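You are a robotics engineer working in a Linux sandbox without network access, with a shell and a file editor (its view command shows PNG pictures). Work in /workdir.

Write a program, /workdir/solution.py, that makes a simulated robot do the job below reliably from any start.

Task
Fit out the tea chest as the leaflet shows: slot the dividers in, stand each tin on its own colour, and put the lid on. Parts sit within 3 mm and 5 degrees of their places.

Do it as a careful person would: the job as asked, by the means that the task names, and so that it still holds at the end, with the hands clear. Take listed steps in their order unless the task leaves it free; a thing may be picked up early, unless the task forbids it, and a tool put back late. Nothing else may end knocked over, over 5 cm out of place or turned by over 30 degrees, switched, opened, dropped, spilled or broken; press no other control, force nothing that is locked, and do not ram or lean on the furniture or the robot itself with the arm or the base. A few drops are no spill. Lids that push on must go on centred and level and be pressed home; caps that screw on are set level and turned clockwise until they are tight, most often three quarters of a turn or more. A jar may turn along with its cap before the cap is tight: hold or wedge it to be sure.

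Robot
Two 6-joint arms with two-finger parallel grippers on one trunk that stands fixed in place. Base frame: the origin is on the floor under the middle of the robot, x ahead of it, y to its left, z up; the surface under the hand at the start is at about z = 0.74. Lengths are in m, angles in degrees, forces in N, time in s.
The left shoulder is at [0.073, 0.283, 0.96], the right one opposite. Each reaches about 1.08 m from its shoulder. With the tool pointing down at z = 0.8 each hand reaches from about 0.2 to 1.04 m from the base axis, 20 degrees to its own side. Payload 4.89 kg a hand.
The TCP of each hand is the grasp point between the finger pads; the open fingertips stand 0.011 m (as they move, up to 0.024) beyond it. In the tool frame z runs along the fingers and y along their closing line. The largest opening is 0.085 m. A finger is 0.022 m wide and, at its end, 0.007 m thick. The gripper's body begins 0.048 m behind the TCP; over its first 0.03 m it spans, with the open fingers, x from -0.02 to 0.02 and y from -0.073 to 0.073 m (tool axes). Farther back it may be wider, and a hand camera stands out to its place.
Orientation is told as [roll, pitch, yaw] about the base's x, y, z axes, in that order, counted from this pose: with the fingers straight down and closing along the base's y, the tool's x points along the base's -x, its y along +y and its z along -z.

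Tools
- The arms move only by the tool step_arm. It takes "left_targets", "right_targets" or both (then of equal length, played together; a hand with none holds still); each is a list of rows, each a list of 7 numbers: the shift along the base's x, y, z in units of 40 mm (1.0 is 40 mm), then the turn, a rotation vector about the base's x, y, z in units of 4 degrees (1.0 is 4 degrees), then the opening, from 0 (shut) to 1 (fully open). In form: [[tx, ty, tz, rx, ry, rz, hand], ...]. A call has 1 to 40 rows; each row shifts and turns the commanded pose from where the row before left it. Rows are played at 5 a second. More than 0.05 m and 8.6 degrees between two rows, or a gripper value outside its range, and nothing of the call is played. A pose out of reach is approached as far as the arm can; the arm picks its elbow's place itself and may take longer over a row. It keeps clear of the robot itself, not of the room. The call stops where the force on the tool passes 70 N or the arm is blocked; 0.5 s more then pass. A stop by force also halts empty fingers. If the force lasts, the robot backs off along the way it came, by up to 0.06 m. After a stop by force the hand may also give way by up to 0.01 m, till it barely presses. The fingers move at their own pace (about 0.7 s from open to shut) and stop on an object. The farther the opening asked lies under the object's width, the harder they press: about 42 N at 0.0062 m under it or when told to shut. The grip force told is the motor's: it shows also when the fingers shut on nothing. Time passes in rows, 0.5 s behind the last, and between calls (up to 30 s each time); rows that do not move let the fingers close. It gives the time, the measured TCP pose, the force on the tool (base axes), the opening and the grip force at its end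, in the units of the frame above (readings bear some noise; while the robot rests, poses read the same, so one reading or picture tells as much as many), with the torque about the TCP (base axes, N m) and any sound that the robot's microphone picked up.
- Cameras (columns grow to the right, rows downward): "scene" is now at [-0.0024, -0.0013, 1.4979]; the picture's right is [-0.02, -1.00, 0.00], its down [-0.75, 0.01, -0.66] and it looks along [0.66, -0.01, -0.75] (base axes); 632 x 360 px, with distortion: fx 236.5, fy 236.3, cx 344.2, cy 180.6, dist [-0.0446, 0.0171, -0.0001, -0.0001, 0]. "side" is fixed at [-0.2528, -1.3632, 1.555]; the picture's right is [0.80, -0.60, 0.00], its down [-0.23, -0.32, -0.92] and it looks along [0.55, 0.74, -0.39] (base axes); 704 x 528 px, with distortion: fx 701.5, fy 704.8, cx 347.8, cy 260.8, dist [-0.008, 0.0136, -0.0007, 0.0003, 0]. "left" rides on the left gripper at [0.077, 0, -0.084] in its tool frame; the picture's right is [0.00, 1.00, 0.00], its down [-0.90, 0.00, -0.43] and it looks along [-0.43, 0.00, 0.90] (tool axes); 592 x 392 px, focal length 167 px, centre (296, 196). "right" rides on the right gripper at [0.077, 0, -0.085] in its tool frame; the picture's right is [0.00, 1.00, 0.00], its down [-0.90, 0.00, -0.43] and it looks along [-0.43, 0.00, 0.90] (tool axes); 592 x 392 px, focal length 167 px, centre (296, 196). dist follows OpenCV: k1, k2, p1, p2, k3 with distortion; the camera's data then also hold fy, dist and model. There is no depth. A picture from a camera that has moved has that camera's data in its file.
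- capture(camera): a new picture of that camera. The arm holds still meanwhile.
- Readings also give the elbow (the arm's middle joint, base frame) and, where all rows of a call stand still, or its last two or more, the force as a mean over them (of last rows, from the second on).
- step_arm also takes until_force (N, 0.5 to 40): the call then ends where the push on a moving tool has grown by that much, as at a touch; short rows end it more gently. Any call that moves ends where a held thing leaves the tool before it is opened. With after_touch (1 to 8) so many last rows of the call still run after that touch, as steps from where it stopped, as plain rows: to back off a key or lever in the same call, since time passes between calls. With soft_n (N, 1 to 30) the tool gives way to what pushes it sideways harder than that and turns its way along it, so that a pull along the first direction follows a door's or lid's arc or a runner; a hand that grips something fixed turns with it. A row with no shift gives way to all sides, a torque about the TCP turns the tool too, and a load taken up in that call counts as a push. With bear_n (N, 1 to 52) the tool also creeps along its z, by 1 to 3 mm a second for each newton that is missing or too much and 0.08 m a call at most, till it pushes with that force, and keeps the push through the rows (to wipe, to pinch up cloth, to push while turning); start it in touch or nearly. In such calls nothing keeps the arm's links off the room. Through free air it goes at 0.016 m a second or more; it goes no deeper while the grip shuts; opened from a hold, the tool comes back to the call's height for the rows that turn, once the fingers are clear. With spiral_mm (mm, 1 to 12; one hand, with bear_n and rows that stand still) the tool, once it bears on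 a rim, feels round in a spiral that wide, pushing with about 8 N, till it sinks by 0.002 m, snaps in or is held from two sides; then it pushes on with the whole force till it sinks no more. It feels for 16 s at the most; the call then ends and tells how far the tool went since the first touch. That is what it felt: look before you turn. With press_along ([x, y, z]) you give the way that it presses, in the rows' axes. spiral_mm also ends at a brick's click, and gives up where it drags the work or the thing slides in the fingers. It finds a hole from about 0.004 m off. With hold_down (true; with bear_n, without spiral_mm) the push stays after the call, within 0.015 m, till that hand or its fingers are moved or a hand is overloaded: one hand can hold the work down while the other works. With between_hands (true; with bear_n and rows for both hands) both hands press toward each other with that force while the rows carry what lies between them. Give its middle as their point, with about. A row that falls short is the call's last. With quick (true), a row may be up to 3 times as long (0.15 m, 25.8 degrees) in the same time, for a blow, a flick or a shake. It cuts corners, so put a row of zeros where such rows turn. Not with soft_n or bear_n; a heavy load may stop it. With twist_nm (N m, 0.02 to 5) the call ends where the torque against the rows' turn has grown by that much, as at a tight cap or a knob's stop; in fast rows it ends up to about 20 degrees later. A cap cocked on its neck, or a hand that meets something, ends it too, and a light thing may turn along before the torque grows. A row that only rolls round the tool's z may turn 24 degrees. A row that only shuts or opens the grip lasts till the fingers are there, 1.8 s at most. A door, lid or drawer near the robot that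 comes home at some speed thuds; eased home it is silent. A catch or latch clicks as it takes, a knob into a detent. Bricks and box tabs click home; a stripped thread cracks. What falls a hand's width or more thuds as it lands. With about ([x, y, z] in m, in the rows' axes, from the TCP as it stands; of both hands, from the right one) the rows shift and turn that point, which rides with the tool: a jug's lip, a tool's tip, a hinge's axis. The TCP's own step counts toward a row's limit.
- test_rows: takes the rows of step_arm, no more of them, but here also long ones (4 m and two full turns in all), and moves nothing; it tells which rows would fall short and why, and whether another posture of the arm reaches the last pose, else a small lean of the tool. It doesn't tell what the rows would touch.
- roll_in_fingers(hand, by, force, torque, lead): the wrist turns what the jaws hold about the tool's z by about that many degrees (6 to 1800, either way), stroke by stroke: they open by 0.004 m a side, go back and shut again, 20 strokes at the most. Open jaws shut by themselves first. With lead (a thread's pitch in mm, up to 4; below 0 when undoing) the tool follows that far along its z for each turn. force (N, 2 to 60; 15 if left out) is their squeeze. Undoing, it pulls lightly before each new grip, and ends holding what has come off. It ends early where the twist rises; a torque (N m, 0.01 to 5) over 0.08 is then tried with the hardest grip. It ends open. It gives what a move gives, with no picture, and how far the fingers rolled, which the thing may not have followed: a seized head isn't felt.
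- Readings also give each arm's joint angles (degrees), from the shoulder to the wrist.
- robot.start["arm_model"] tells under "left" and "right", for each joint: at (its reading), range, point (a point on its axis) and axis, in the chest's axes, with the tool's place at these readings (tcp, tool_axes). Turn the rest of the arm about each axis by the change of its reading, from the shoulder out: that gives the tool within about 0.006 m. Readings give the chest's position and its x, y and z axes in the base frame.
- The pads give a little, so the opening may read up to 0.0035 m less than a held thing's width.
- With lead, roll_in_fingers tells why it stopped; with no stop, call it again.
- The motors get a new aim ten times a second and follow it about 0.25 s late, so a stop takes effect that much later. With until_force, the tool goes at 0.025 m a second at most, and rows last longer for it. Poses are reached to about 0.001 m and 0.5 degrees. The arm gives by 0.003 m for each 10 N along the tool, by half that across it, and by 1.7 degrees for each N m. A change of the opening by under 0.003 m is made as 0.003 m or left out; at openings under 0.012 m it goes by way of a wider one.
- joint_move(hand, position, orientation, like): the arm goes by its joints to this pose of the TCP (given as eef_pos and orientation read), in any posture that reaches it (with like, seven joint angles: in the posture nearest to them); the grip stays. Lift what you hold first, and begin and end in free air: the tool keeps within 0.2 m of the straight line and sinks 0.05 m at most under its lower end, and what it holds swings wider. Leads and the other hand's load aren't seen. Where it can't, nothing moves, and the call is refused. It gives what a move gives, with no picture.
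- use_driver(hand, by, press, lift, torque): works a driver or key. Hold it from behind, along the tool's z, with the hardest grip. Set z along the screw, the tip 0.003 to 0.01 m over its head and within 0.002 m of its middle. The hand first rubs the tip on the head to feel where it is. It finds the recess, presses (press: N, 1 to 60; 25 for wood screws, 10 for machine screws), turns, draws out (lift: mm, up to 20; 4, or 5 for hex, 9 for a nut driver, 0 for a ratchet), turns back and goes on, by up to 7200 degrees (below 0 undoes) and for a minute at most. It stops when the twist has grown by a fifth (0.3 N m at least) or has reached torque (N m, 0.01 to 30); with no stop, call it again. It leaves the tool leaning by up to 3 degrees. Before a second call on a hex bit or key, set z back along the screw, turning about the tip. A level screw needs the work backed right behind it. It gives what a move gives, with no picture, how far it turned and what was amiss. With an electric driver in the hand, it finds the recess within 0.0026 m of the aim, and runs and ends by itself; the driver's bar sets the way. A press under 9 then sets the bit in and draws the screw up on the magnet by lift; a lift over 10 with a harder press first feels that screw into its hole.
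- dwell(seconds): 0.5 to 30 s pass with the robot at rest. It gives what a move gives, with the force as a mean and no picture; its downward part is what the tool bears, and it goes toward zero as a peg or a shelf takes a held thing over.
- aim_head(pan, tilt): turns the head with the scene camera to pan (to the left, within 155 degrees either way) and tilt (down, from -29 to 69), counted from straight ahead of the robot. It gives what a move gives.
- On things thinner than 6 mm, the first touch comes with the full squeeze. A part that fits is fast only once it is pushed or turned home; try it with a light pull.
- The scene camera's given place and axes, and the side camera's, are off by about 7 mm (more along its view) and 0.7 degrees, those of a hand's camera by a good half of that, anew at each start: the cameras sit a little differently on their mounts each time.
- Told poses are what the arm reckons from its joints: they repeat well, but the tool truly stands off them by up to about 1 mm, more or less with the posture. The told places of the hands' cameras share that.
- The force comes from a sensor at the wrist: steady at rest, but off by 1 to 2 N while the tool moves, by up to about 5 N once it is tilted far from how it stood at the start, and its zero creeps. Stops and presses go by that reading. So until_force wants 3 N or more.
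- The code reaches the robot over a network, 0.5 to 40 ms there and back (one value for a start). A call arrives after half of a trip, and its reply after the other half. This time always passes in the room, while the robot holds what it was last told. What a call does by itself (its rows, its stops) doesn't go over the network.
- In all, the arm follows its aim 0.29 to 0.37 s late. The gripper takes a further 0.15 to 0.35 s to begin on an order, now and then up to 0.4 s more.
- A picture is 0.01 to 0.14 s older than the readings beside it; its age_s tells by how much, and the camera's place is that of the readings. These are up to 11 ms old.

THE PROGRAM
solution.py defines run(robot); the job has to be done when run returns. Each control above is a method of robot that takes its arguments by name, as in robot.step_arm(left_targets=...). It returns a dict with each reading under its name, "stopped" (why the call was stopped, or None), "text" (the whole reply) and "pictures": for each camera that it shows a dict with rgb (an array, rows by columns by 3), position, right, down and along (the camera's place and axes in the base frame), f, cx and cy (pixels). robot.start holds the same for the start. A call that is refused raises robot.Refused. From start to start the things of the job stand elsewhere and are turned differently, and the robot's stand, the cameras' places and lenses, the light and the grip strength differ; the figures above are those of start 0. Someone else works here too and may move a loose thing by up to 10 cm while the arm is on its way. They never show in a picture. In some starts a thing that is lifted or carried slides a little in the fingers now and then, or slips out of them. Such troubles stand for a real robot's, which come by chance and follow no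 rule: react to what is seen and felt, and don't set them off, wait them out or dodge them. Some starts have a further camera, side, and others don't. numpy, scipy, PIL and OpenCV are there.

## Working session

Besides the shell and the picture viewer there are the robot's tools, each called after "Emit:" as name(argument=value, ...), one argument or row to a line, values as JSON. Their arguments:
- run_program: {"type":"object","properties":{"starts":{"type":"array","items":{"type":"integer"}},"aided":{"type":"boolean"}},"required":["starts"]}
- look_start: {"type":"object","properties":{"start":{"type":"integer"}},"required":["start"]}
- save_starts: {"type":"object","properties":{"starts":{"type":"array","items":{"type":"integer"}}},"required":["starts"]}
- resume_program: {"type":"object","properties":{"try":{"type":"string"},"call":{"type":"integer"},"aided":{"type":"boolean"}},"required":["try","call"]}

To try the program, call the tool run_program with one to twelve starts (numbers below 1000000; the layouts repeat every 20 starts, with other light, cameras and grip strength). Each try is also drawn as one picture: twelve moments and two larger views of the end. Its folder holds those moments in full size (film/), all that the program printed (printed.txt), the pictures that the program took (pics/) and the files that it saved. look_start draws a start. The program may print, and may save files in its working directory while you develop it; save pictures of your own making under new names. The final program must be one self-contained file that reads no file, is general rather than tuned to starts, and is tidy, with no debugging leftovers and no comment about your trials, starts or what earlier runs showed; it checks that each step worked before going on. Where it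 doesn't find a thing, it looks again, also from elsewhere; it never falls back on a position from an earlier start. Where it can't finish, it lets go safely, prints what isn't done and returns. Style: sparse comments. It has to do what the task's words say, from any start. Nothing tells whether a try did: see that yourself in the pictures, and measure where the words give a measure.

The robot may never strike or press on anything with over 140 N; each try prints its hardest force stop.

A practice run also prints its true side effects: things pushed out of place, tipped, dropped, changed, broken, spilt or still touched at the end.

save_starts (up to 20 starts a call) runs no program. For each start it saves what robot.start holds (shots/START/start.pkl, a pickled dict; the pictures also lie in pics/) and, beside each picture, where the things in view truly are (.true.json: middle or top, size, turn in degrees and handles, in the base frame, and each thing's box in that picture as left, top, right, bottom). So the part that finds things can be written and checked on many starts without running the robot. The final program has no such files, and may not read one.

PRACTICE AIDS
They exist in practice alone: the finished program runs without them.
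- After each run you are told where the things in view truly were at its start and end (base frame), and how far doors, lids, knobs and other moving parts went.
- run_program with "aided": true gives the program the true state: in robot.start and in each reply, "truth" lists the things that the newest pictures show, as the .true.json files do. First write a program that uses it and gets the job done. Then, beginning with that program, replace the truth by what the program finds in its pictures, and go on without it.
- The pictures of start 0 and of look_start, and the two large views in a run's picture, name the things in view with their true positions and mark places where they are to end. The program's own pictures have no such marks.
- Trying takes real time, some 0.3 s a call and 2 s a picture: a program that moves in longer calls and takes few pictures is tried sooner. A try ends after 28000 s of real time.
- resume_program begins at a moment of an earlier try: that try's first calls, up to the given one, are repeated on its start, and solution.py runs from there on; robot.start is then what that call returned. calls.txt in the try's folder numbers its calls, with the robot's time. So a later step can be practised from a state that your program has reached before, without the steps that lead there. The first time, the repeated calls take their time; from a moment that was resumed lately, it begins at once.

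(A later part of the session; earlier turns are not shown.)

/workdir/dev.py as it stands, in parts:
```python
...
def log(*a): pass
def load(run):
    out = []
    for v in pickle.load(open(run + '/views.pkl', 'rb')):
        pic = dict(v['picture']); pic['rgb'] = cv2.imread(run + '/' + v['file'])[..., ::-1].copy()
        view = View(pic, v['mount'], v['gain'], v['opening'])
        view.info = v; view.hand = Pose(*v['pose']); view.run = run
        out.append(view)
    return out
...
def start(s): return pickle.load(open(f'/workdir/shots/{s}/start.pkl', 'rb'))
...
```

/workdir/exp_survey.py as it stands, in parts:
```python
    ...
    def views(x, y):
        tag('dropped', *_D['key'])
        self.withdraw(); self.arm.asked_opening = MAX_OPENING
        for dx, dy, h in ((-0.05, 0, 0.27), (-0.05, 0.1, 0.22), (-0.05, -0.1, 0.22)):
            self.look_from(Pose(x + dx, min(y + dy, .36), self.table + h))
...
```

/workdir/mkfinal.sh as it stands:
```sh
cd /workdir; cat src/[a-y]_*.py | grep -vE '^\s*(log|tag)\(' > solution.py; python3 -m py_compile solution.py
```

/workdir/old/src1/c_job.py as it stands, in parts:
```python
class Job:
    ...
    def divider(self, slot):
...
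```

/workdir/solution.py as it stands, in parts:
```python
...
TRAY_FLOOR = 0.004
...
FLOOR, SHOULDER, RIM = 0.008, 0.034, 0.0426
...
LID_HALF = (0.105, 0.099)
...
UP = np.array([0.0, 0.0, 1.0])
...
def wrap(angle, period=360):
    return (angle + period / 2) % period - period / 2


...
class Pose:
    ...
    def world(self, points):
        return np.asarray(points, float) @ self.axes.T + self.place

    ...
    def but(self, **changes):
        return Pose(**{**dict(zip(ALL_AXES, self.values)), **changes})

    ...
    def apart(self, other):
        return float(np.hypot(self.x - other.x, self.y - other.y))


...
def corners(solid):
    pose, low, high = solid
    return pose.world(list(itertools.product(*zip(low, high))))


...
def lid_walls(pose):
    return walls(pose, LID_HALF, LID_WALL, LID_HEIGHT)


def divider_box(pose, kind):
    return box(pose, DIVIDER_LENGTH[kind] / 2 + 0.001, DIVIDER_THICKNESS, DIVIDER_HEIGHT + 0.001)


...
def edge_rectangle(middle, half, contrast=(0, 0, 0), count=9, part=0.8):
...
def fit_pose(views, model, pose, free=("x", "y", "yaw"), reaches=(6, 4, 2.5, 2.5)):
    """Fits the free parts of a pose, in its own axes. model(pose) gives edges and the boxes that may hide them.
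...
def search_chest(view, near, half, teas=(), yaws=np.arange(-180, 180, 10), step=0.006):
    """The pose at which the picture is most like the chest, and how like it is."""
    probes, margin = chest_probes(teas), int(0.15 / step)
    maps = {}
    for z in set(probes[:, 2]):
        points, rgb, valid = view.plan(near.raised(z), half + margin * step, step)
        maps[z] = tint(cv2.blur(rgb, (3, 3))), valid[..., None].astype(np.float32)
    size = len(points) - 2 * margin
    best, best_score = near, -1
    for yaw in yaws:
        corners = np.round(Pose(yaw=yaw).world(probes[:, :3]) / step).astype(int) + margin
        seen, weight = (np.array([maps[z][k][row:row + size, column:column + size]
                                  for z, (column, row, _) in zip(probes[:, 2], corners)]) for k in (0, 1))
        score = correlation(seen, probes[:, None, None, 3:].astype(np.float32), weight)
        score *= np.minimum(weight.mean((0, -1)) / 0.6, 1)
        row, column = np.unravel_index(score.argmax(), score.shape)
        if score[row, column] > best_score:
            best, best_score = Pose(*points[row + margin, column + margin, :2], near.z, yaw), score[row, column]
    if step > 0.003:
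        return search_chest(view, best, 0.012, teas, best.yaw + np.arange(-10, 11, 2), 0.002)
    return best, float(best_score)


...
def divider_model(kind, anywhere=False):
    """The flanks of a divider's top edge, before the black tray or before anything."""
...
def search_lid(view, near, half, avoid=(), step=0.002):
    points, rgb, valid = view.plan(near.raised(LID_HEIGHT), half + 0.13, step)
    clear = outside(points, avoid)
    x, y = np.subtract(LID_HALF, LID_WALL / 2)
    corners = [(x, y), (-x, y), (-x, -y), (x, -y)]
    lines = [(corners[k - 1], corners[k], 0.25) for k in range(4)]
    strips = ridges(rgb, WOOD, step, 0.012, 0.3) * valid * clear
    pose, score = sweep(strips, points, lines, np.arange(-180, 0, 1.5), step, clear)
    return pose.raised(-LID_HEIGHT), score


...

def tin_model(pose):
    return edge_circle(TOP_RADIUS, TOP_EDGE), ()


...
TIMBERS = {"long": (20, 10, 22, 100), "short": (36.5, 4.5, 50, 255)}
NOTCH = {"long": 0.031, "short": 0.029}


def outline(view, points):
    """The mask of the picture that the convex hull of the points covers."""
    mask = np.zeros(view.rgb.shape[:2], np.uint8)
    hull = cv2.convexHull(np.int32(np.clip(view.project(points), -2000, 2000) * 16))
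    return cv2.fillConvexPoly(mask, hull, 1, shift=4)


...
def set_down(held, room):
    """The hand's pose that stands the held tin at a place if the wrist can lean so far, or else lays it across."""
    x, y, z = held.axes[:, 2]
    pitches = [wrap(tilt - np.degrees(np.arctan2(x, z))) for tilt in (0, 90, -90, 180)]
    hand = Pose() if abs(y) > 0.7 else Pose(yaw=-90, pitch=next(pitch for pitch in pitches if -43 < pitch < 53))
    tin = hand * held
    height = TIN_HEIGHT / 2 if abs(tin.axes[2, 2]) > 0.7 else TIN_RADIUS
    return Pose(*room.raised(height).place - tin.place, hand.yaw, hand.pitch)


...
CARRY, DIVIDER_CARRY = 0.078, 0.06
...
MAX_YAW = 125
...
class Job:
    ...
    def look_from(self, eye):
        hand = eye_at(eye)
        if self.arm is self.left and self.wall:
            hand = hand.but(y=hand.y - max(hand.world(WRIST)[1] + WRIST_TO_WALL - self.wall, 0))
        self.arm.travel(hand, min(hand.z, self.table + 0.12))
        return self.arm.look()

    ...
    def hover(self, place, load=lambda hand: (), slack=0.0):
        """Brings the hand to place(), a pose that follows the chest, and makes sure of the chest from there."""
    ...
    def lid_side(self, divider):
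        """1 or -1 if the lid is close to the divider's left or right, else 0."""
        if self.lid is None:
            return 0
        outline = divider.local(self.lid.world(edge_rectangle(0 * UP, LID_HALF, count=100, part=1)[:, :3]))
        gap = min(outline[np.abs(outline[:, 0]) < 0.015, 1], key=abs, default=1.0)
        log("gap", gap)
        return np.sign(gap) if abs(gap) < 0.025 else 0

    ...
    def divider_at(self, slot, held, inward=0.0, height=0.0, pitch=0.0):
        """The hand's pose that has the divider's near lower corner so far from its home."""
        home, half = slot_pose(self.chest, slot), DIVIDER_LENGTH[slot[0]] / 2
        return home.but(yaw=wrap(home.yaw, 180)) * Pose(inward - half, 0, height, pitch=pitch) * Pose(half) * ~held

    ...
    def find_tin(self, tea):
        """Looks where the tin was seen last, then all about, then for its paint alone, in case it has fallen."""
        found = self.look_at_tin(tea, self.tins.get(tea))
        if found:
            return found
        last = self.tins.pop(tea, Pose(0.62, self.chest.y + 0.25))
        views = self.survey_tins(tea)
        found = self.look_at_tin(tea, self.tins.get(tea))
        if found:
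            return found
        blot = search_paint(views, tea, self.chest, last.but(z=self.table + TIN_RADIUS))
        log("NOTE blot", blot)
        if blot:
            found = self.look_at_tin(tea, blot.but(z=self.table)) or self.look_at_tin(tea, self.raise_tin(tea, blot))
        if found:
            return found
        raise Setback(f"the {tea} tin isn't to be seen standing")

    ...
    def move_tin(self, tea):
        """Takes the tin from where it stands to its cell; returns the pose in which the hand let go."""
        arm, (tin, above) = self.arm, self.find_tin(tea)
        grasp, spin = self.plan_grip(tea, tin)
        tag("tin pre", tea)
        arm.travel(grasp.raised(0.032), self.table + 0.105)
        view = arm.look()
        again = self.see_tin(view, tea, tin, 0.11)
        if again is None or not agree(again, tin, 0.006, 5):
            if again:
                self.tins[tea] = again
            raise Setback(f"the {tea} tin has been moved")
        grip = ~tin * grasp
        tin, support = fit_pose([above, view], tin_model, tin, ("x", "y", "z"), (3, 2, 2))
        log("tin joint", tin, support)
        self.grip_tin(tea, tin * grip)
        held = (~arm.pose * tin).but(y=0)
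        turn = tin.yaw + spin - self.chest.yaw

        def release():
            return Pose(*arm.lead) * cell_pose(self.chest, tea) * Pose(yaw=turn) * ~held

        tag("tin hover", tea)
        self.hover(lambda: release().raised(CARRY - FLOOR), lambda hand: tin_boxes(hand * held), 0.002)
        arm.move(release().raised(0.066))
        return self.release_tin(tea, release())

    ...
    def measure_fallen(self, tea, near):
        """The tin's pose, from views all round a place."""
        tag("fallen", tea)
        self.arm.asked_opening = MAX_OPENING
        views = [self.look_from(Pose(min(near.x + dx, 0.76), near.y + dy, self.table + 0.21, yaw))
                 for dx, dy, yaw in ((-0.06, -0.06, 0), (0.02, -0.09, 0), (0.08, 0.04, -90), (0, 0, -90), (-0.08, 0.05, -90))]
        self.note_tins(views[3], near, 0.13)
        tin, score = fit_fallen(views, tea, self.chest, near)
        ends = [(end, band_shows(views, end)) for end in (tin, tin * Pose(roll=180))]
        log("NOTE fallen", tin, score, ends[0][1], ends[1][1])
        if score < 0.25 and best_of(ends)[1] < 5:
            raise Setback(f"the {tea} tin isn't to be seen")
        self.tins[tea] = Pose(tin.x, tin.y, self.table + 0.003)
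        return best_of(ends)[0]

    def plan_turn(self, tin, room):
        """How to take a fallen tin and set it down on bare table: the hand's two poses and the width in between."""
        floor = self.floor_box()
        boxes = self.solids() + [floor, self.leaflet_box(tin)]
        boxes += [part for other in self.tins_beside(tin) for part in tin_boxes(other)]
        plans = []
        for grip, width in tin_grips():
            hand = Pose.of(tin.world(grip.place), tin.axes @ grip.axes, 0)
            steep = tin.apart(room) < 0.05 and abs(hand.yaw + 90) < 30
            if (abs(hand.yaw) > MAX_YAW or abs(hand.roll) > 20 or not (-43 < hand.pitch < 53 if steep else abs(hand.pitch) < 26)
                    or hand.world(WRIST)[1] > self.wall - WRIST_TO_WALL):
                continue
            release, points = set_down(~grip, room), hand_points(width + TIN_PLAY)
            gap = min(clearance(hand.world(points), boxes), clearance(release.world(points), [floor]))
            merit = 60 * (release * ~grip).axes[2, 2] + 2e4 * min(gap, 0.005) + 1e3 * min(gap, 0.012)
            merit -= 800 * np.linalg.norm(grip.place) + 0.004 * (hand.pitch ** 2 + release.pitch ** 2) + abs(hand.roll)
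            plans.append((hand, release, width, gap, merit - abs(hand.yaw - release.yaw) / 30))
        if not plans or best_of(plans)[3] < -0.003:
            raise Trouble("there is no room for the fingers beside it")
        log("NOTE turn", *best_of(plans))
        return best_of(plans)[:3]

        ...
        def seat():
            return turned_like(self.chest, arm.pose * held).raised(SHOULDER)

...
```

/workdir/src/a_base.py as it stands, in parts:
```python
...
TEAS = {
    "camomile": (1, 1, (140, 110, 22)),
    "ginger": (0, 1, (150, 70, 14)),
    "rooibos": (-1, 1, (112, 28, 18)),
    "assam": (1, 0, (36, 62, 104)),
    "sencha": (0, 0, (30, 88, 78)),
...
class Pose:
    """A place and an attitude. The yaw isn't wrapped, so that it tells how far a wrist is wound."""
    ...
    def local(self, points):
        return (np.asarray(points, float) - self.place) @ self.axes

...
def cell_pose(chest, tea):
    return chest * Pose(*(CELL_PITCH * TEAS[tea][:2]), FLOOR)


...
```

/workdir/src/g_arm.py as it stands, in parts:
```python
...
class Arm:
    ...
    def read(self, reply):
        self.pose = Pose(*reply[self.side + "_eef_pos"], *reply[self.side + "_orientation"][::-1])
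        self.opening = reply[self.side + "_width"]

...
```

```bash
cd /workdir && python3 dig.py runs/029_* | grep -v "drop planned\|held thing left\|lost at\|slipped out\|slide at" | cut -c1-200
```

```text
== runs/029_start52
   [6 7s] NOTE head (<570.0 20.0 740.0 | -92.0 0.0 0.0>, 0.90851891040802)
   [243 493s] NOTE blot <654.0 296.0 763.3 | 0.0 0.0 0.0>
   [247 502s] NOTE room <380.0 120.0 741.3 | 0.0 0.0 0.0> 0.0976
   [261 519s] NOTE fallen <641.7 280.9 818.3 | 82.3 0.0 5.2> 1.231 0.3526 0.147
   [261 519s] NOTE turn <638.7 281.3 828.4 | -7.7 -4.8 0.0> <380.0 123.9 779.1 | -90.0 -10.0 0.0> 0.044 0.0164 160.3418
   [266 545s] SETBACK the fingers missed the assam tin
   [275 563s] NOTE blot <654.0 372.0 763.3 | 0.0 0.0 0.0>
   [279 572s] NOTE room <380.0 120.0 741.3 | 0.0 0.0 0.0> 0.0976
   [290 586s] NOTE fallen <651.6 355.7 766.5 | 14.1 0.0 92.6> 0.6215 1.1792 22.0815
   [290 586s] NOTE turn <651.8 354.9 784.4 | 14.1 0.0 2.6> <380.0 120.0 781.3 | 0.0 0.0 0.0> 0.056 0.0062 88.6863
   [309 634s] NOTE fallen <395.8 121.6 763.6 | -1.8 0.0 -89.3> 0.4947 21.9199 1.3174
   [309 634s] NOTE turn <396.1 131.0 775.1 | -91.8 -39.3 -0.0> <380.0 108.6 778.9 | -90.0 50.0 0.0> 0.044 0.0115 143.3089
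   [390 795s] NOTE blot <574.0 44.0 763.3 | 0.0 0.0 0.0>
   [395 806s] NOTE room <380.0 120.0 741.3 | 0.0 0.0 0.0> 0.0976
   [405 818s] NOTE fallen <575.2 72.2 777.3 | 1.3 0.0 -4.0> 0.2557 2.0398 0.2887
   [405 818s] NOTE turn <575.1 74.5 811.2 | 41.3 2.5 -3.0> <380.0 120.0 803.3 | -90.0 0.0 0.0> 0.044 0.0052 130.5781
   [539 1086s] NOTE knob 0.0001
   checks cam:2.0/0 cam:0.8/1 gin:0.3/0 roo:0.2/-1 ass:1.6/0 sen:1.9/-1 sen:0.4/0 min:1.5/-1 ool:0.9/-1 ros:0.3/0 ber:1.2/-1 lid:0.3/-0
   true 0.2/1 1.0/1 0.9/0 2.0/0 1.0/0 1.8/0 1.1/-1 1.0/1 1.3/0
== runs/029_start53
   [6 6s] NOTE head (<616.0 -24.0 740.0 | -98.0 0.0 0.0>, 0.9062331914901733)
   [157 335s] NOTE blot <702.0 24.0 762.4 | 0.0 0.0 0.0>
   [161 348s] NOTE room <364.0 108.0 740.4 | 0.0 0.0 0.0> 0.0815
   [172 362s] NOTE fallen <680.9 34.2 788.9 | -99.5 0.0 -50.3> 1.1348 32.2006 2.6491
   [172 362s] NOTE turn <690.0 32.6 810.7 | -9.5 10.3 -0.0> <364.0 118.9 789.5 | -90.0 -40.0 0.0> 0.044 0.0062 137.7421
   [195 420s] short of home 0.0021
   [253 534s] NOTE blot <606.0 208.0 762.4 | 0.0 0.0 0.0>
   [259 546s] NOTE room <364.0 108.0 740.4 | 0.0 0.0 0.0> 0.0815
   [269 558s] NOTE fallen <604.7 204.5 765.7 | -10.9 0.0 88.1> 0.936 29.786 1.6241
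   [269 558s] NOTE turn <608.6 213.8 777.2 | -100.9 -1.9 -10.0> <364.0 117.5 774.4 | -90.0 0.0 0.0> 0.044 0.0069 84.2722
   [290 606s] NOTE fallen <367.4 108.0 762.9 | 0.2 0.0 -91.0> 1.0065 1.5079 37.5306
   [290 606s] NOTE turn <367.5 103.2 773.9 | -89.8 49.0 -0.0> <364.0 118.9 773.3 | -90.0 -40.0 0.0> 0.044 0.0107 145.0975
   [338 717s] NOTE blot <490.0 152.0 762.4 | 0.0 0.0 0.0>
   [342 728s] NOTE room <380.0 120.0 740.4 | 0.0 0.0 0.0> 0.0935
   [352 739s] NOTE fallen <492.8 150.6 770.7 | -94.3 0.0 -64.6> 1.0855 44.8668 1.5696
   [352 739s] NOTE turn <492.6 150.6 782.6 | -4.3 24.6 -0.0> <380.0 130.9 773.3 | -90.0 -40.0 0.0> 0.044 0.0077 146.4251
   [404 848s] NOTE blot <622.0 128.0 762.4 | 0.0 0.0 0.0>
   [408 860s] NOTE room <380.0 120.0 740.4 | 0.0 0.0 0.0> 0.1382
   [418 871s] NOTE fallen <616.9 118.2 768.7 | -10.8 0.0 -73.9> 0.762 42.9672 1.9873
   [418 871s] NOTE turn <616.5 116.1 779.9 | -100.8 -23.9 -0.0> <380.0 108.6 769.5 | -90.0 50.0 0.0> 0.044 0.0047 136.3389
   [541 1119s] short of home -0.0018
   [548 1130s] NOTE knob -0.0
   checks cam:1.1/-1 gin:1.2/1 roo:0.5/-0 ass:1.3/-0 sen:0.8/-0 min:0.2/1 ool:1.2/1 ros:0.4/-0 ber:1.3/-0 lid:0.1/0
   true 1.4/-1 1.0/0 1.0/-1 1.7/0 0.0/0 1.3/0 0.2/0 1.3/0 1.4/0
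== runs/029_start54
   [6 8s] NOTE head (<634.0 60.0 740.0 | -82.0 0.0 0.0>, 0.8640602827072144)
   [161 350s] NOTE blot <638.0 228.0 762.8 | 0.0 0.0 0.0>
   [166 361s] NOTE room <380.0 120.0 740.8 | 0.0 0.0 0.0> 0.1408
   [176 373s] NOTE fallen <641.1 218.1 772.3 | 4.7 0.0 -66.1> 0.9342 0.7555 13.9933
   [176 373s] NOTE turn <641.3 215.2 784.0 | -85.3 13.9 -0.0> <380.0 122.1 774.7 | -90.0 -10.0 0.0> 0.044 0.0125 101.025
   [194 418s] NOTE fallen <377.9 119.4 762.8 | -1.8 0.0 -89.5> 0.855 2.7561 30.3745
   [194 418s] NOTE turn <377.7 114.4 773.7 | -91.8 50.5 -0.0> <380.0 130.9 773.7 | -90.0 -40.0 0.0> 0.044 0.0107 144.4441
   [225 492s] NOTE blot <422.0 100.0 762.8 | 0.0 0.0 0.0>
   [230 505s] NOTE room <316.0 152.0 740.8 | 0.0 0.0 0.0> 0.0799
   [240 516s] NOTE fallen <420.8 100.6 763.0 | 63.7 0.0 -88.6> 1.0886 3.7926 26.4574
   [240 516s] NOTE turn <421.1 100.5 775.0 | -26.3 1.4 -0.0> <316.0 152.0 774.8 | -90.0 0.0 0.0> 0.044 0.0141 100.2681
   [259 571s] NOTE blot <386.0 96.0 762.8 | 0.0 0.0 0.0>
   [263 585s] NOTE room <380.0 188.0 740.8 | 0.0 0.0 0.0> 0.08
   [275 598s] NOTE fallen <384.7 71.6 762.9 | -5.8 0.0 88.5> 0.4829 22.7683 1.7696
   [275 598s] NOTE turn <384.7 71.9 774.9 | -95.8 -1.5 -0.0> <380.0 188.0 774.8 | -90.0 0.0 0.0> 0.044 0.014 102.1959
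   [292 639s] NOTE fallen <376.7 187.5 762.9 | -1.2 0.0 -90.0> 0.5615 2.3598 28.4989
   [292 639s] NOTE turn <376.6 182.5 773.8 | -91.2 50.0 0.0> <380.0 198.9 773.7 | -90.0 -40.0 0.0> 0.044 0.0107 144.6881
   [383 839s] SETBACK the assam tin has been moved
   [599 1240s] NOTE knob 0.0007
   checks cam:1.0/-0 gin:0.7/-0 roo:1.2/1 ass:1.0/-0 sen:1.2/-0 min:1.6/-0 min:0.9/1 ool:1.0/1 ros:0.6/-0 ber:1.6/-0 ber:1.0/0 lid:0.6/0
   true 1.7/0 1.4/1 1.2/1 0.7/0 1.4/0 0.8/1 1.1/1 1.1/0 1.2/0
== runs/029_start55
   [6 6s] NOTE head (<644.0 -8.0 740.0 | -92.0 0.0 0.0>, 0.8968197703361511)
   [76 170s] short of home 0.0025
   [163 350s] NOTE blot <758.0 124.0 762.9 | 0.0 0.0 0.0>
   [169 364s] NOTE room <380.0 120.0 740.9 | 0.0 0.0 0.0> 0.1072
   [179 377s] NOTE fallen <759.7 125.3 763.0 | -87.7 0.0 91.8> 1.015 2.0322 27.8108
   [179 377s] NOTE turn <759.0 128.4 780.7 | -88.0 -10.0 1.8> <380.0 120.0 780.9 | 0.0 0.0 0.0> 0.056 0.012 92.4618
   [199 423s] NOTE fallen <382.6 120.5 763.0 | 0.7 0.0 -90.6> 0.848 38.6074 1.4712
   [199 423s] NOTE turn <382.5 130.2 774.3 | -89.3 -40.6 -0.0> <380.0 108.6 778.5 | -90.0 50.0 0.0> 0.044 0.0112 142.6056
   [236 511s] SETBACK the ginger tin has been moved
   [256 554s] short of home 0.0035
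   [339 701s] NOTE blot <682.0 284.0 762.9 | 0.0 0.0 0.0>
   [343 714s] NOTE room <380.0 120.0 740.9 | 0.0 0.0 0.0> 0.1424
   [353 727s] NOTE fallen <671.1 274.2 764.9 | -27.3 0.0 -87.7> 0.6936 36.4219 1.4113
   [353 727s] NOTE turn <679.6 290.6 777.7 | -117.3 2.3 0.0> <380.0 139.0 774.9 | -90.0 0.0 0.0> 0.044 0.0089 89.948
   [372 774s] NOTE fallen <384.1 119.3 763.0 | -0.3 0.0 -92.8> 0.6657 40.3084 2.0391
   [372 774s] NOTE turn <384.1 120.9 774.3 | -90.3 -42.8 -0.0> <380.0 108.6 770.0 | -90.0 50.0 0.0> 0.044 0.0079 141.3741
   [453 938s] NOTE blot <630.0 136.0 762.9 | 0.0 0.0 0.0>
   [461 952s] NOTE room <380.0 120.0 740.9 | 0.0 0.0 0.0> 0.144
   [471 964s] NOTE fallen <624.2 132.1 773.0 | 0.3 0.0 -70.9> 0.8648 38.3477 1.1532
   [471 964s] NOTE turn <624.2 137.4 786.9 | -89.7 -20.9 -0.0> <380.0 108.6 778.5 | -90.0 50.0 0.0> 0.044 0.0092 145.4765
   [567 1154s] short of home 0.0035
   [632 1279s] NOTE knob -0.0007
   checks cam:1.1/1 gin:1.6/2 gin:0.7/1 roo:2.1/-1 roo:1.6/1 roo:0.5/2 ass:2.3/1 ass:0.9/-0 sen:1.4/-0 min:1.0/-0 ool:1.0/4 ool:0.4/-0 ros:0.9/-3 ros:0.8/-0 ber:0.2/-0 lid:0.2/0
   true 2.3/0 1.4/1 1.3/1 1.0/0 2.0/0 1.0/0 2.1/0 1.0/0 0.1/0
```

```bash
cd /workdir && cat > t40.py <<'E'
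from dev import *
import re
R=[]
for run in sorted(glob.glob('runs/02[39]_*')):
    L=open(run+'/log.txt').read()
    A={m[0]:np.array(m[1].split(),float)[:2] for m in re.findall(r'\] audit (\w+) <(.*?) \|',L)}
    vs=pickle.load(open(run+'/views.pkl','rb')); T={}
    for v in vs:
        if v['tag'][0]=='tin audit': T={t['name']:t for t in v['truth'] or []}
    if 'tea chest' not in T: continue
    c=T['tea chest']; c=Pose(*c['centre'][:2],.74,c['yaw'])
    d=[]
    for k in TEAS:
        t=1000*cell_pose(c,k).local(T[k+' tin']['centre'])[:2]; R.append([*A[k],*t]); d.append(t-A[k])
    print(run,'mean diff',np.mean(d,0).round(2),'std',np.std(d,0).round(2),'max audit %.1f'%max(np.hypot(*a) for a in A.values()))
R=np.array(R); D=R[:,2:]-R[:,:2]
print('diff std',D.std(0),'mean',D.mean(0),'audit std',R[:,:2].std(0),'audit pct',np.percentile(np.hypot(R[:,0],R[:,1]),[50,90,99,100]),'true pct',np.percentile(np.hypot(R[:,2],R[:,3]),[50,90,99,100]))
E
python3 t40.py
```

```text
runs/023_start42 mean diff [-0.29  0.17] std [0.48 0.47] max audit 1.3
runs/023_start44 mean diff [ 0.18 -0.45] std [0.42 0.47] max audit 1.8
runs/023_start45 mean diff [-0.47  0.93] std [0.39 0.57] max audit 1.4
runs/023_start46 mean diff [-0.21  1.05] std [0.39 0.34] max audit 1.6
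runs/023_start47 mean diff [0.25 0.46] std [0.33 0.34] max audit 1.5
runs/023_start48 mean diff [0.28 0.03] std [0.18 0.33] max audit 1.4
runs/023_start49 mean diff [0.19 0.32] std [0.17 0.32] max audit 1.3
runs/023_start50 mean diff [-0.32  0.52] std [0.44 0.39] max audit 1.6
runs/023_start51 mean diff [0.12 0.81] std [0.34 0.27] max audit 0.9
runs/029_start52 mean diff [-0.13  1.04] std [0.23 0.42] max audit 1.6
runs/029_start53 mean diff [-0.1   0.84] std [0.57 0.31] max audit 1.5
runs/029_start54 mean diff [0.36 0.65] std [0.31 0.61] max audit 1.5
runs/029_start55 mean diff [0.28 0.82] std [0.34 0.49] max audit 1.3
diff std [0.4561 0.5989] mean [0.0109 0.5529] audit std [0.6715 0.628 ] audit pct [0.7616 1.3601 1.6136 1.8028] true pct [1.0251 1.8723 2.3058 2.4911]
```

```bash
cd /workdir && sh mkfinal.sh && python3 -m pyflakes solution.py 2>&1 | head; cat > lint.py <<'E'
import ast,re
src=open('solution.py').read(); tree=ast.parse(src)
for f in ast.walk(tree):
    if isinstance(f,ast.FunctionDef):
        st={n.id for n in ast.walk(f) if isinstance(n,ast.Name) and isinstance(n.ctx,ast.Store)}|{a.arg for a in f.args.args}
        ld={n.id for n in ast.walk(f) if isinstance(n,ast.Name) and isinstance(n.ctx,ast.Load)}
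        u=st-ld-{'_','self'}
        if u: print('unused in',f.name,u)
        if len(re.findall(r'\b'+f.name+r'\b',src))<2 and not f.name.startswith('__'): print('never called',f.name)
for n in tree.body:
    if isinstance(n,ast.Assign):
        for t in ast.walk(n.targets[0]):
            if isinstance(t,ast.Name) and len(re.findall(r'\b'+t.id+r'\b',src))<2: print('unused const',t.id)
names=[n.name for n in tree.body if isinstance(n,(ast.FunctionDef,ast.ClassDef))]
for f in ast.walk(tree):
    if isinstance(f,ast.FunctionDef):
        sh={n.id for n in ast.walk(f) if isinstance(n,ast.Name) and isinstance(n.ctx,ast.Store)}|{a.arg for a in f.args.args}
        if sh&set(names): print('shadow',f.name,sh&set(names))
print('lines',src.count('\n'),'longest',max(map(len,src.split('\n'))),'over 120:',sum(len(l)>120 for l in src.split('\n')),'comment lines',len(re.findall(r'^\s*#',src,re.M)),'docstrings',src.count('"""')//2, 'log/tag',re.findall(r'\b(?:log|tag)\(',src.replace('np.log(','')))
E
python3 lint.py; awk 'length>120{print FILENAME": "FNR": "$0}' src/[a-y]_*.py
```

```text
python3.13: No module named pyflakes
unused in tin_model {'pose'}
unused in move_tin {'support'}
shadow search_chest {'corners'}
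shadow search_lid {'corners'}
shadow lid_side {'outline'}
lines 1729 longest 132 over 120: 10 comment lines 26 docstrings 97 log/tag []
src/a_base.py: 157:     return min(np.maximum(low - pose.local(points), pose.local(points) - high).max(-1).min() for pose, low, high in boxes)
src/f_fallen.py: 58:     paints = {name: (np.abs(wrap(hue - usual)) < spread) & (saturation > least) & (chroma > faintest / (2 - before_wood))
src/f_fallen.py: 67:     """Where a blot of this paint and of a tin's size shows best, on the level of a pose and the nearer to it the better."""
src/g_arm.py: 55:             poses += [Pose(*values) for values in np.linspace(poses[-1].values, stop.values, int(np.ceil(count)) + 1)[1:]]
src/h_job.py: 207:             fits = [fit_pose([view], divider_model(kind, anywhere), divider, ("y", "yaw")) for anywhere in (False, True)]
src/h_job.py: 268:         self.hover(lambda: self.divider_at(wall, held, height=DIVIDER_CARRY - FLOOR), lambda hand: [divider_box(hand * held, kind)])
src/h_job.py: 636:                  for dx, dy, yaw in ((-0.06, -0.06, 0), (0.02, -0.09, 0), (0.08, 0.04, -90), (0, 0, -90), (-0.08, 0.05, -90))]
src/h_job.py: 655:             if (abs(hand.yaw) > MAX_YAW or abs(hand.roll) > 20 or not (-43 < hand.pitch < 53 if steep else abs(hand.pitch) < 26)
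src/h_job.py: 710:             guesses = [search_lid(view, rough.but(z=self.table + level), 0.05)[0] for level in (TRAY_FLOOR, 0.025, 0.045)]
src/h_job.py: 771:             view = self.hover(lambda: seat().but(z=self.table + CARRY) * ~held, lambda hand: lid_walls(hand * held), 0.003)
```

```bash
cd /workdir && grep -h "tin joint" runs/02[1-9]_*/log.txt | awk '{print $NF}' | sort -n | awk '{a[NR]=$1} END{print NR, a[1],a[2],a[3],a[4],a[5],a[int(NR*.05)],a[int(NR/2)]}'; grep -h "\] wall" runs/029_*/log.txt; grep -n '"""' solution.py | sed 's/^\([0-9]*\): */\1 /' | cut -c1-135
```

```text
158 0.4167 0.5694 0.5833 0.5972 0.5972 0.6389 0.8333
[18 38s] wall 0.584 0.1238
[18 37s] wall 0.584 0.1362
[19 39s] wall 0.635 0.1281
[18 38s] wall 0.584 0.1181
1 """Fits out the tea chest in the leaflet's order: long dividers, short dividers, tins row by row, lid.
4 """
58 """Something that keeps the job from going on."""
72 """A place and an attitude. The yaw isn't wrapped, so that it tells how far a wrist is wound."""
143 """Which points are seen from the eye past all the boxes."""
156 """The least gap between the points and the boxes, below zero if one lies within."""
161 """Which points lie, seen from above, beside all the boxes."""
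171 """A picture with its camera. mount corrects the told place: a shift and a turn in the camera's axes."""
195 """Which pixels lie in the picture and beside the camera's own gripper."""
217 """The median colour at those of the points that are in sight, or None."""
222 """The level plane around a pose as a map, x along the columns and y along the rows.
225 """
234 """Colour features that depend little on shade."""
276 """Where a picture shows the edges of a model, looked for within reach pixels of the given pose."""
315 """Fits the free parts of a pose, in its own axes. model(pose) gives edges and the boxes that may hide them.
318 """
346 """The chest with these slots and cells filled; others are further boxes in the way."""
357 """Points of the chest and the colours that they show from above."""
368 """Normalised correlation over the first axis, each colour feature about its own mean."""
376 """The pose at which the picture is most like the chest, and how like it is."""
399 """The camera's mount and the chest's pose that agree with several views of the empty chest."""
419 """The gains that bring the lines between the patches to their nominal colour."""
428 """How much each place of a map looks like a strip of wood of this colour, under this width."""
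438 """The best pose on a map for a figure of weighted lines (start, end, weight), and its score."""
466 """The long dividers are of dark wood and the short ones of light wood."""
472 """The flanks of a divider's top edge, before the black tray or before anything."""
481 """The divider's pose, shifted along itself to where its near end shows, and how clearly it does."""
519 """The lid's pose that the views bear out best, tilted only if it clearly is, and how well they do."""
529 """Where on the left the green table ends at the wall, and how clearly it does."""
548 """The places of tins whose tops show round, on the level of a pose and around it, the clearest first."""
564 """The teas whose tins may show this colour, each with how far it is off."""
591 """The name printed on each patch, as a template for the same name on its tin."""
601 """The tin's pose, turned as the name on its top runs, and how well that name matches."""
613 """The tea that a tin's colour and name tell, the tin's pose with the name's turn, and how well the name matches."""
633 """The mask of the picture that the convex hull of the points covers."""
644 """Which pixels show neither the gripper nor any of the boxes."""
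650 """What an image for each of the views holds at the points of a map."""
656 """The pose, within bounds about another, at which a shape's outline takes in most of the images, and how much."""
672 """For each pixel: 1 for this tea's paint, a little under 0 for anything else, 0 where that can't be told."""
685 """Where a blot of this paint and of a tin's size shows best, on the level of a pose and the nearer to it the better."""
695 """The tin's pose at which its outline takes in its paint best, and how well."""
702 """How much each sample of each row stands out from like colours on both its sides."""
708 """How clearly a metal band runs round the tin where it would if this end were its top."""
721 """The place in front of the things that has the most bare table around it."""
732 """Poses of the hand in a tin's frame that take it by its sides or by its ends, each with the width gripped."""
743 """The hand's pose that stands the held tin at a place if the wrist can lean so far, or else lays it across."""
753 """For each pixel: 1 for the wood of this kind of divider, under 0 for anything else, 0 where that can't be told."""
761 """The pose of a divider that lies or leans near a place on the table, and how well its wood fills its outline."""
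775 """How clearly the two notches open toward the lying divider's y."""
794 """How far the fingertips stand beyond the TCP."""
799 """Points on the lower faces of fingers, linkage, body and camera."""
809 """The pose of the hand that puts its camera at this pose."""
814 """Something that another attempt may get past."""
818 """What the hand held has left it."""
835 """Poses from the present aim through the stops, a row apart."""
844 """Goes through the poses; tells why it was stopped, if it was."""
866 """Goes through the stops in free air. Resting at the last, it also makes up for any drift of the aim."""
887 """Goes slowly through the stops until it meets this force; tells whether it did."""
891 """Goes to a pose, crossing over at no less than this height."""
905 """Shuts the fingers; tells whether they hold something of this width, and opens them again if not."""
934 """The least gap between the fingers and the tins, seen from above."""
948 """The pose, by half turns as near to the other's yaw as may be."""
986 """How far to the left the wall stands; without one in sight, how far the view is clear."""
994 """Sets what the hand holds back where it was taken, and rises clear of everything."""
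1009 """Whether the view shows the chest; notes its pose, unless that has changed by less than the slack."""
1039 """Brings the hand to place(), a pose that follows the chest, and makes sure of the chest from there."""
1051 """Finds how the hand's camera sits, from five views of the empty chest."""
1090 """The standing dividers of this kind that a view shows outside the chest."""
1100 """The standing divider of this kind that is nearest to the chest; notes where the others stand."""
1111 """Looks at a standing divider from close above."""
1127 """1 or -1 if the lid is close to the divider's left or right, else 0."""
1135 """Slides the lid aside with a fingertip, to make room for the finger next to the divider."""
1145 """Takes a standing divider; returns its pose in the hand."""
1164 """The hand's pose that has the divider's near lower corner so far from its home."""
1169 """Rests the divider on the chest's wall, which levels it in the fingers and tells how low it hangs."""
1180 """Jiggles a divider that has caught at a crossing; tells whether it is home."""
1191 """The near end goes in first; the far end is then drawn back over the rim till it drops into its slot."""
1222 """After a setback, a divider that may have fallen is looked for first."""
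1253 """The pose, with y toward its top, of a divider that has come to rest near where one strayed, or None."""
1267 """The hand's pose that takes a lying divider by its edges toward one end, or None if there is no room."""
1278 """Tells whether the fingers got down beside the divider's edges; if so, it is in the hand."""
1293 """Slides a divider with the fingertips: aside if it lies above the tray's rim, or else out toward the robot."""
1308 """The left hand takes the divider from the right, by its faces and from its top; returns its pose there."""
1329 """Takes a divider that lies, leans or stands on top of something; returns its pose in the hand, or None."""
1346 """Notes the tins that a view shows outside the chest and within the left arm's reach."""
1354 """Looks about till the tin shows upright; returns the views."""
1365 """The pose of this tea's tin, if the view shows it standing near there."""
1375 """The tin's pose and a view from straight above it, if it stands near this pose."""
1389 """Looks where the tin was seen last, then all about, then for its paint alone, in case it has fallen."""
1409 """The hand's pose at the tin and its turn on the way to the cell, with room for the fingers and the forearm."""
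1440 """Lowers the held tin to the floor of its cell and lets go; returns the hand's pose there."""
1453 """Takes the tin from where it stands to its cell; returns the pose in which the hand let go."""
1477 """Stands the tin in its cell, then takes it again just as it was let go till it is in the middle."""
1512 """The tin's pose, from views all round a place."""
1525 """How to take a fallen tin and set it down on bare table: the hand's two poses and the width in between."""
1546 """Carries a tin that lies or leans to bare table and turns it there till it stands; returns that place."""
1576 """Notes the lid's pose, be it on its tray or on the chest; returns a view from above it."""
1591 """Takes the lid by its knob, with the wrist's turn toward the goal shared out; returns its pose in the hand."""
1616 """Presses on the knob, whose height tells whether the lid is down all round."""
1652 """After a mishap, the lid is laid back where it lay, so that the tins can be seen to first."""
```

```bash
cd /workdir && python3 - <<'E'
import glob
S={p:open(p).read() for p in glob.glob('src/[a-y]_*.py')}
def rep(a,b):
    hits=[p for p in S if a in S[p]]
    assert len(hits)==1 and S[hits[0]].count(a)==1,(a,hits)
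    S[hits[0]]=S[hits[0]].replace(a,b)
def drop(doc):
    import re
    for p in S:
        m=re.search(r'^ +"""'+re.escape(doc)+r'.*"""\n',S[p],re.M)
        if m: S[p]=S[p][:m.start()]+S[p][m.end():]; return
    raise Exception(doc)
rep('''    return min(np.maximum(low - pose.local(points), pose.local(points) - high).max(-1).min() for pose, low, high in boxes)
''','''    return min(np.maximum(low - pose.local(points), pose.local(points) - high).max(-1).min()
               for pose, low, high in boxes)
''')
rep('''    paints = {name: (np.abs(wrap(hue - usual)) < spread) & (saturation > least) & (chroma > faintest / (2 - before_wood))
              for name,''','''    paints = {name: (np.abs(wrap(hue - usual)) < spread) & (saturation > least)
              & (chroma > faintest / (2 - before_wood)) for name,''')
rep('''"""Where a blot of this paint and of a tin's size shows best, on the level of a pose and the nearer to it the better."""''',
    '''"""Where a tin-sized blot of this paint shows best on the level of a pose, the nearer to it the better."""''')
rep('''            poses += [Pose(*values) for values in np.linspace(poses[-1].values, stop.values, int(np.ceil(count)) + 1)[1:]]
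''','''            steps = np.linspace(poses[-1].values, stop.values, int(np.ceil(count)) + 1)
            poses += [Pose(*values) for values in steps[1:]]
''')
rep('''            fits = [fit_pose([view], divider_model(kind, anywhere), divider, ("y", "yaw")) for anywhere in (False, True)]
''','''            fits = [fit_pose([view], divider_model(kind, anywhere), divider, ("y", "yaw"))
                    for anywhere in (False, True)]
''')
rep('''        self.hover(lambda: self.divider_at(wall, held, height=DIVIDER_CARRY - FLOOR), lambda hand: [divider_box(hand * held, kind)])
''','''        self.hover(lambda: self.divider_at(wall, held, height=DIVIDER_CARRY - FLOOR),
                   lambda hand: [divider_box(hand * held, kind)])
''')
rep('''        views = [self.look_from(Pose(min(near.x + dx, 0.76), near.y + dy, self.table + 0.21, yaw))
                 for dx, dy, yaw in ((-0.06, -0.06, 0), (0.02, -0.09, 0), (0.08, 0.04, -90), (0, 0, -90), (-0.08, 0.05, -90))]
''','''        around = ((-0.06, -0.06, 0), (0.02, -0.09, 0), (0.08, 0.04, -90), (0, 0, -90), (-0.08, 0.05, -90))
        views = [self.look_from(Pose(min(near.x + dx, 0.76), near.y + dy, self.table + 0.21, yaw))
                 for dx, dy, yaw in around]
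''')
rep('''            steep = tin.apart(room) < 0.05 and abs(hand.yaw + 90) < 30
            if (abs(hand.yaw) > MAX_YAW or abs(hand.roll) > 20 or not (-43 < hand.pitch < 53 if steep else abs(hand.pitch) < 26)
''','''            low, high = PITCH_RANGE if tin.apart(room) < 0.05 and abs(hand.yaw + 90) < 30 else (-26, 26)
            if (abs(hand.yaw) > MAX_YAW or abs(hand.roll) > 20 or not low < hand.pitch < high
''')
rep('''    hand = Pose() if abs(y) > 0.7 else Pose(yaw=-90, pitch=next(pitch for pitch in pitches if -43 < pitch < 53))
''','''    low, high = PITCH_RANGE
    hand = Pose() if abs(y) > 0.7 else Pose(yaw=-90, pitch=next(pitch for pitch in pitches if low < pitch < high))
''')
rep('''NOTCH = {"long": 0.031, "short": 0.029}
''','''NOTCH = {"long": 0.031, "short": 0.029}
PITCH_RANGE = (-43, 53)
''')
rep('''            guesses = [search_lid(view, rough.but(z=self.table + level), 0.05)[0] for level in (TRAY_FLOOR, 0.025, 0.045)]
''','''            guesses = [search_lid(view, rough.but(z=self.table + level), 0.05)[0]
                       for level in (TRAY_FLOOR, 0.025, 0.045)]
''')
rep('''            view = self.hover(lambda: seat().but(z=self.table + CARRY) * ~held, lambda hand: lid_walls(hand * held), 0.003)
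''','''            view = self.hover(lambda: seat().but(z=self.table + CARRY) * ~held,
                              lambda hand: lid_walls(hand * held), 0.003)
''')
rep('''def tin_model(pose):''','''def tin_model(_):''')
rep('''        tin, support = fit_pose([above, view], tin_model, tin, ("x", "y", "z"), (3, 2, 2))
        log("tin joint", tin, support)
''','''        tin = fit_pose([above, view], tin_model, tin, ("x", "y", "z"), (3, 2, 2))[0]
        log("tin joint", tin)
''')
rep('''        corners = np.round(Pose(yaw=yaw).world(probes[:, :3]) / step).astype(int) + margin''','''        offsets = np.round(Pose(yaw=yaw).world(probes[:, :3]) / step).astype(int) + margin''')
rep('''zip(probes[:, 2], corners)]''','''zip(probes[:, 2], offsets)]''')
rep('''    corners = [(x, y), (-x, y), (-x, -y), (x, -y)]
    lines = [(corners[k - 1], corners[k], 0.25) for k in range(4)]
''','''    frame = [(x, y), (-x, y), (-x, -y), (x, -y)]
    lines = [(frame[k - 1], frame[k], 0.25) for k in range(4)]
''')
rep('''        outline = divider.local(self.lid.world(edge_rectangle(0 * UP, LID_HALF, count=100, part=1)[:, :3]))
        gap = min(outline[np.abs(outline[:, 0]) < 0.015, 1], key=abs, default=1.0)
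''','''        frame = divider.local(self.lid.world(edge_rectangle(0 * UP, LID_HALF, count=100, part=1)[:, :3]))
        gap = min(frame[np.abs(frame[:, 0]) < 0.015, 1], key=abs, default=1.0)
''')
rep('''last = self.tins.pop(tea, Pose(0.62, self.chest.y + 0.25))''','''last = self.tins.pop(tea, Pose(self.chest.x, self.chest.y + 0.25))''')
for d in ["Which points are seen from the eye past","The median colour at those","Points of the chest and the colours","The gains that bring the lines",
          "The mask of the picture that the convex","Which pixels show neither","What an image for each of the views","The tin's pose at which its outline",
          "The place in front of the things","How far the fingertips stand","Poses from the present aim","The least gap between the fingers and the tins",
          "The standing dividers of this kind that a view","Looks at a standing divider from close","The pose of this tea's tin, if the view","The tin's pose, from views all round",
          "The pose of the hand that puts its camera","Notes the tins that a view shows","How much each sample of each row","The camera's mount and the chest's pose that agree",
          "The pose at which the picture is most like","Which points lie, seen from above"]:
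    drop(d)
for p in S: open(p,'w').write(S[p])
E
sh mkfinal.sh && python3 lint.py && cp -r src old/src_030 && cp solution.py old/final_030.py && grep -n "#" solution.py | cut -c1-140
```

```text
lines 1716 longest 120 over 120: 0 comment lines 26 docstrings 75 log/tag []
29:# Kind, middle and direction of each divider in the chest's frame.
33:# Column, row and colour of each tea's patch, in the order of the leaflet.
61:# ---------------------------------------------------------------- geometry
167:# ---------------------------------------------------------------- pictures
241:# ---------------------------------------------------------------- edge fitting
242:# An edge model is an array of rows: point, tangent, outward direction, colour step outward (zeros: any step).
335:# ---------------------------------------------------------------- the chest
419:# ---------------------------------------------------------------- dividers, lid and wall
531:# ---------------------------------------------------------------- the tins
535:# The hue of each tin's top, and how far shade and glare may shift it.
613:# ---------------------------------------------------------------- things that have fallen
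614:# Here a pose is that of the thing's centre: a tin's with z toward its top, a divider's with z out of its upper face.
616:# The hue of each tin's paint and its spread, its least saturation, and its least chroma before the chest's wood.
621:# The hue of each wood and its spread, and its least and greatest brightness.
776:# ---------------------------------------------------------------- the arms
907:# ---------------------------------------------------------------- the job
912:# The forearm passes left of the wrist, and a window sill stands out from the wall.
915:# The leaflet leans back from no less than this far behind the chest's middle.
949:    # ------------------------------------------------------------ getting about
990:    # ------------------------------------------------------------ the chest
1058:    # ------------------------------------------------------------ dividers
1226:    # ------------------------------------------------------------ a divider that has fallen
1330:    # ------------------------------------------------------------ tins
1494:    # ------------------------------------------------------------ a tin that has fallen
1558:    # ------------------------------------------------------------ the lid
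1655:    # ------------------------------------------------------------ all of it
```

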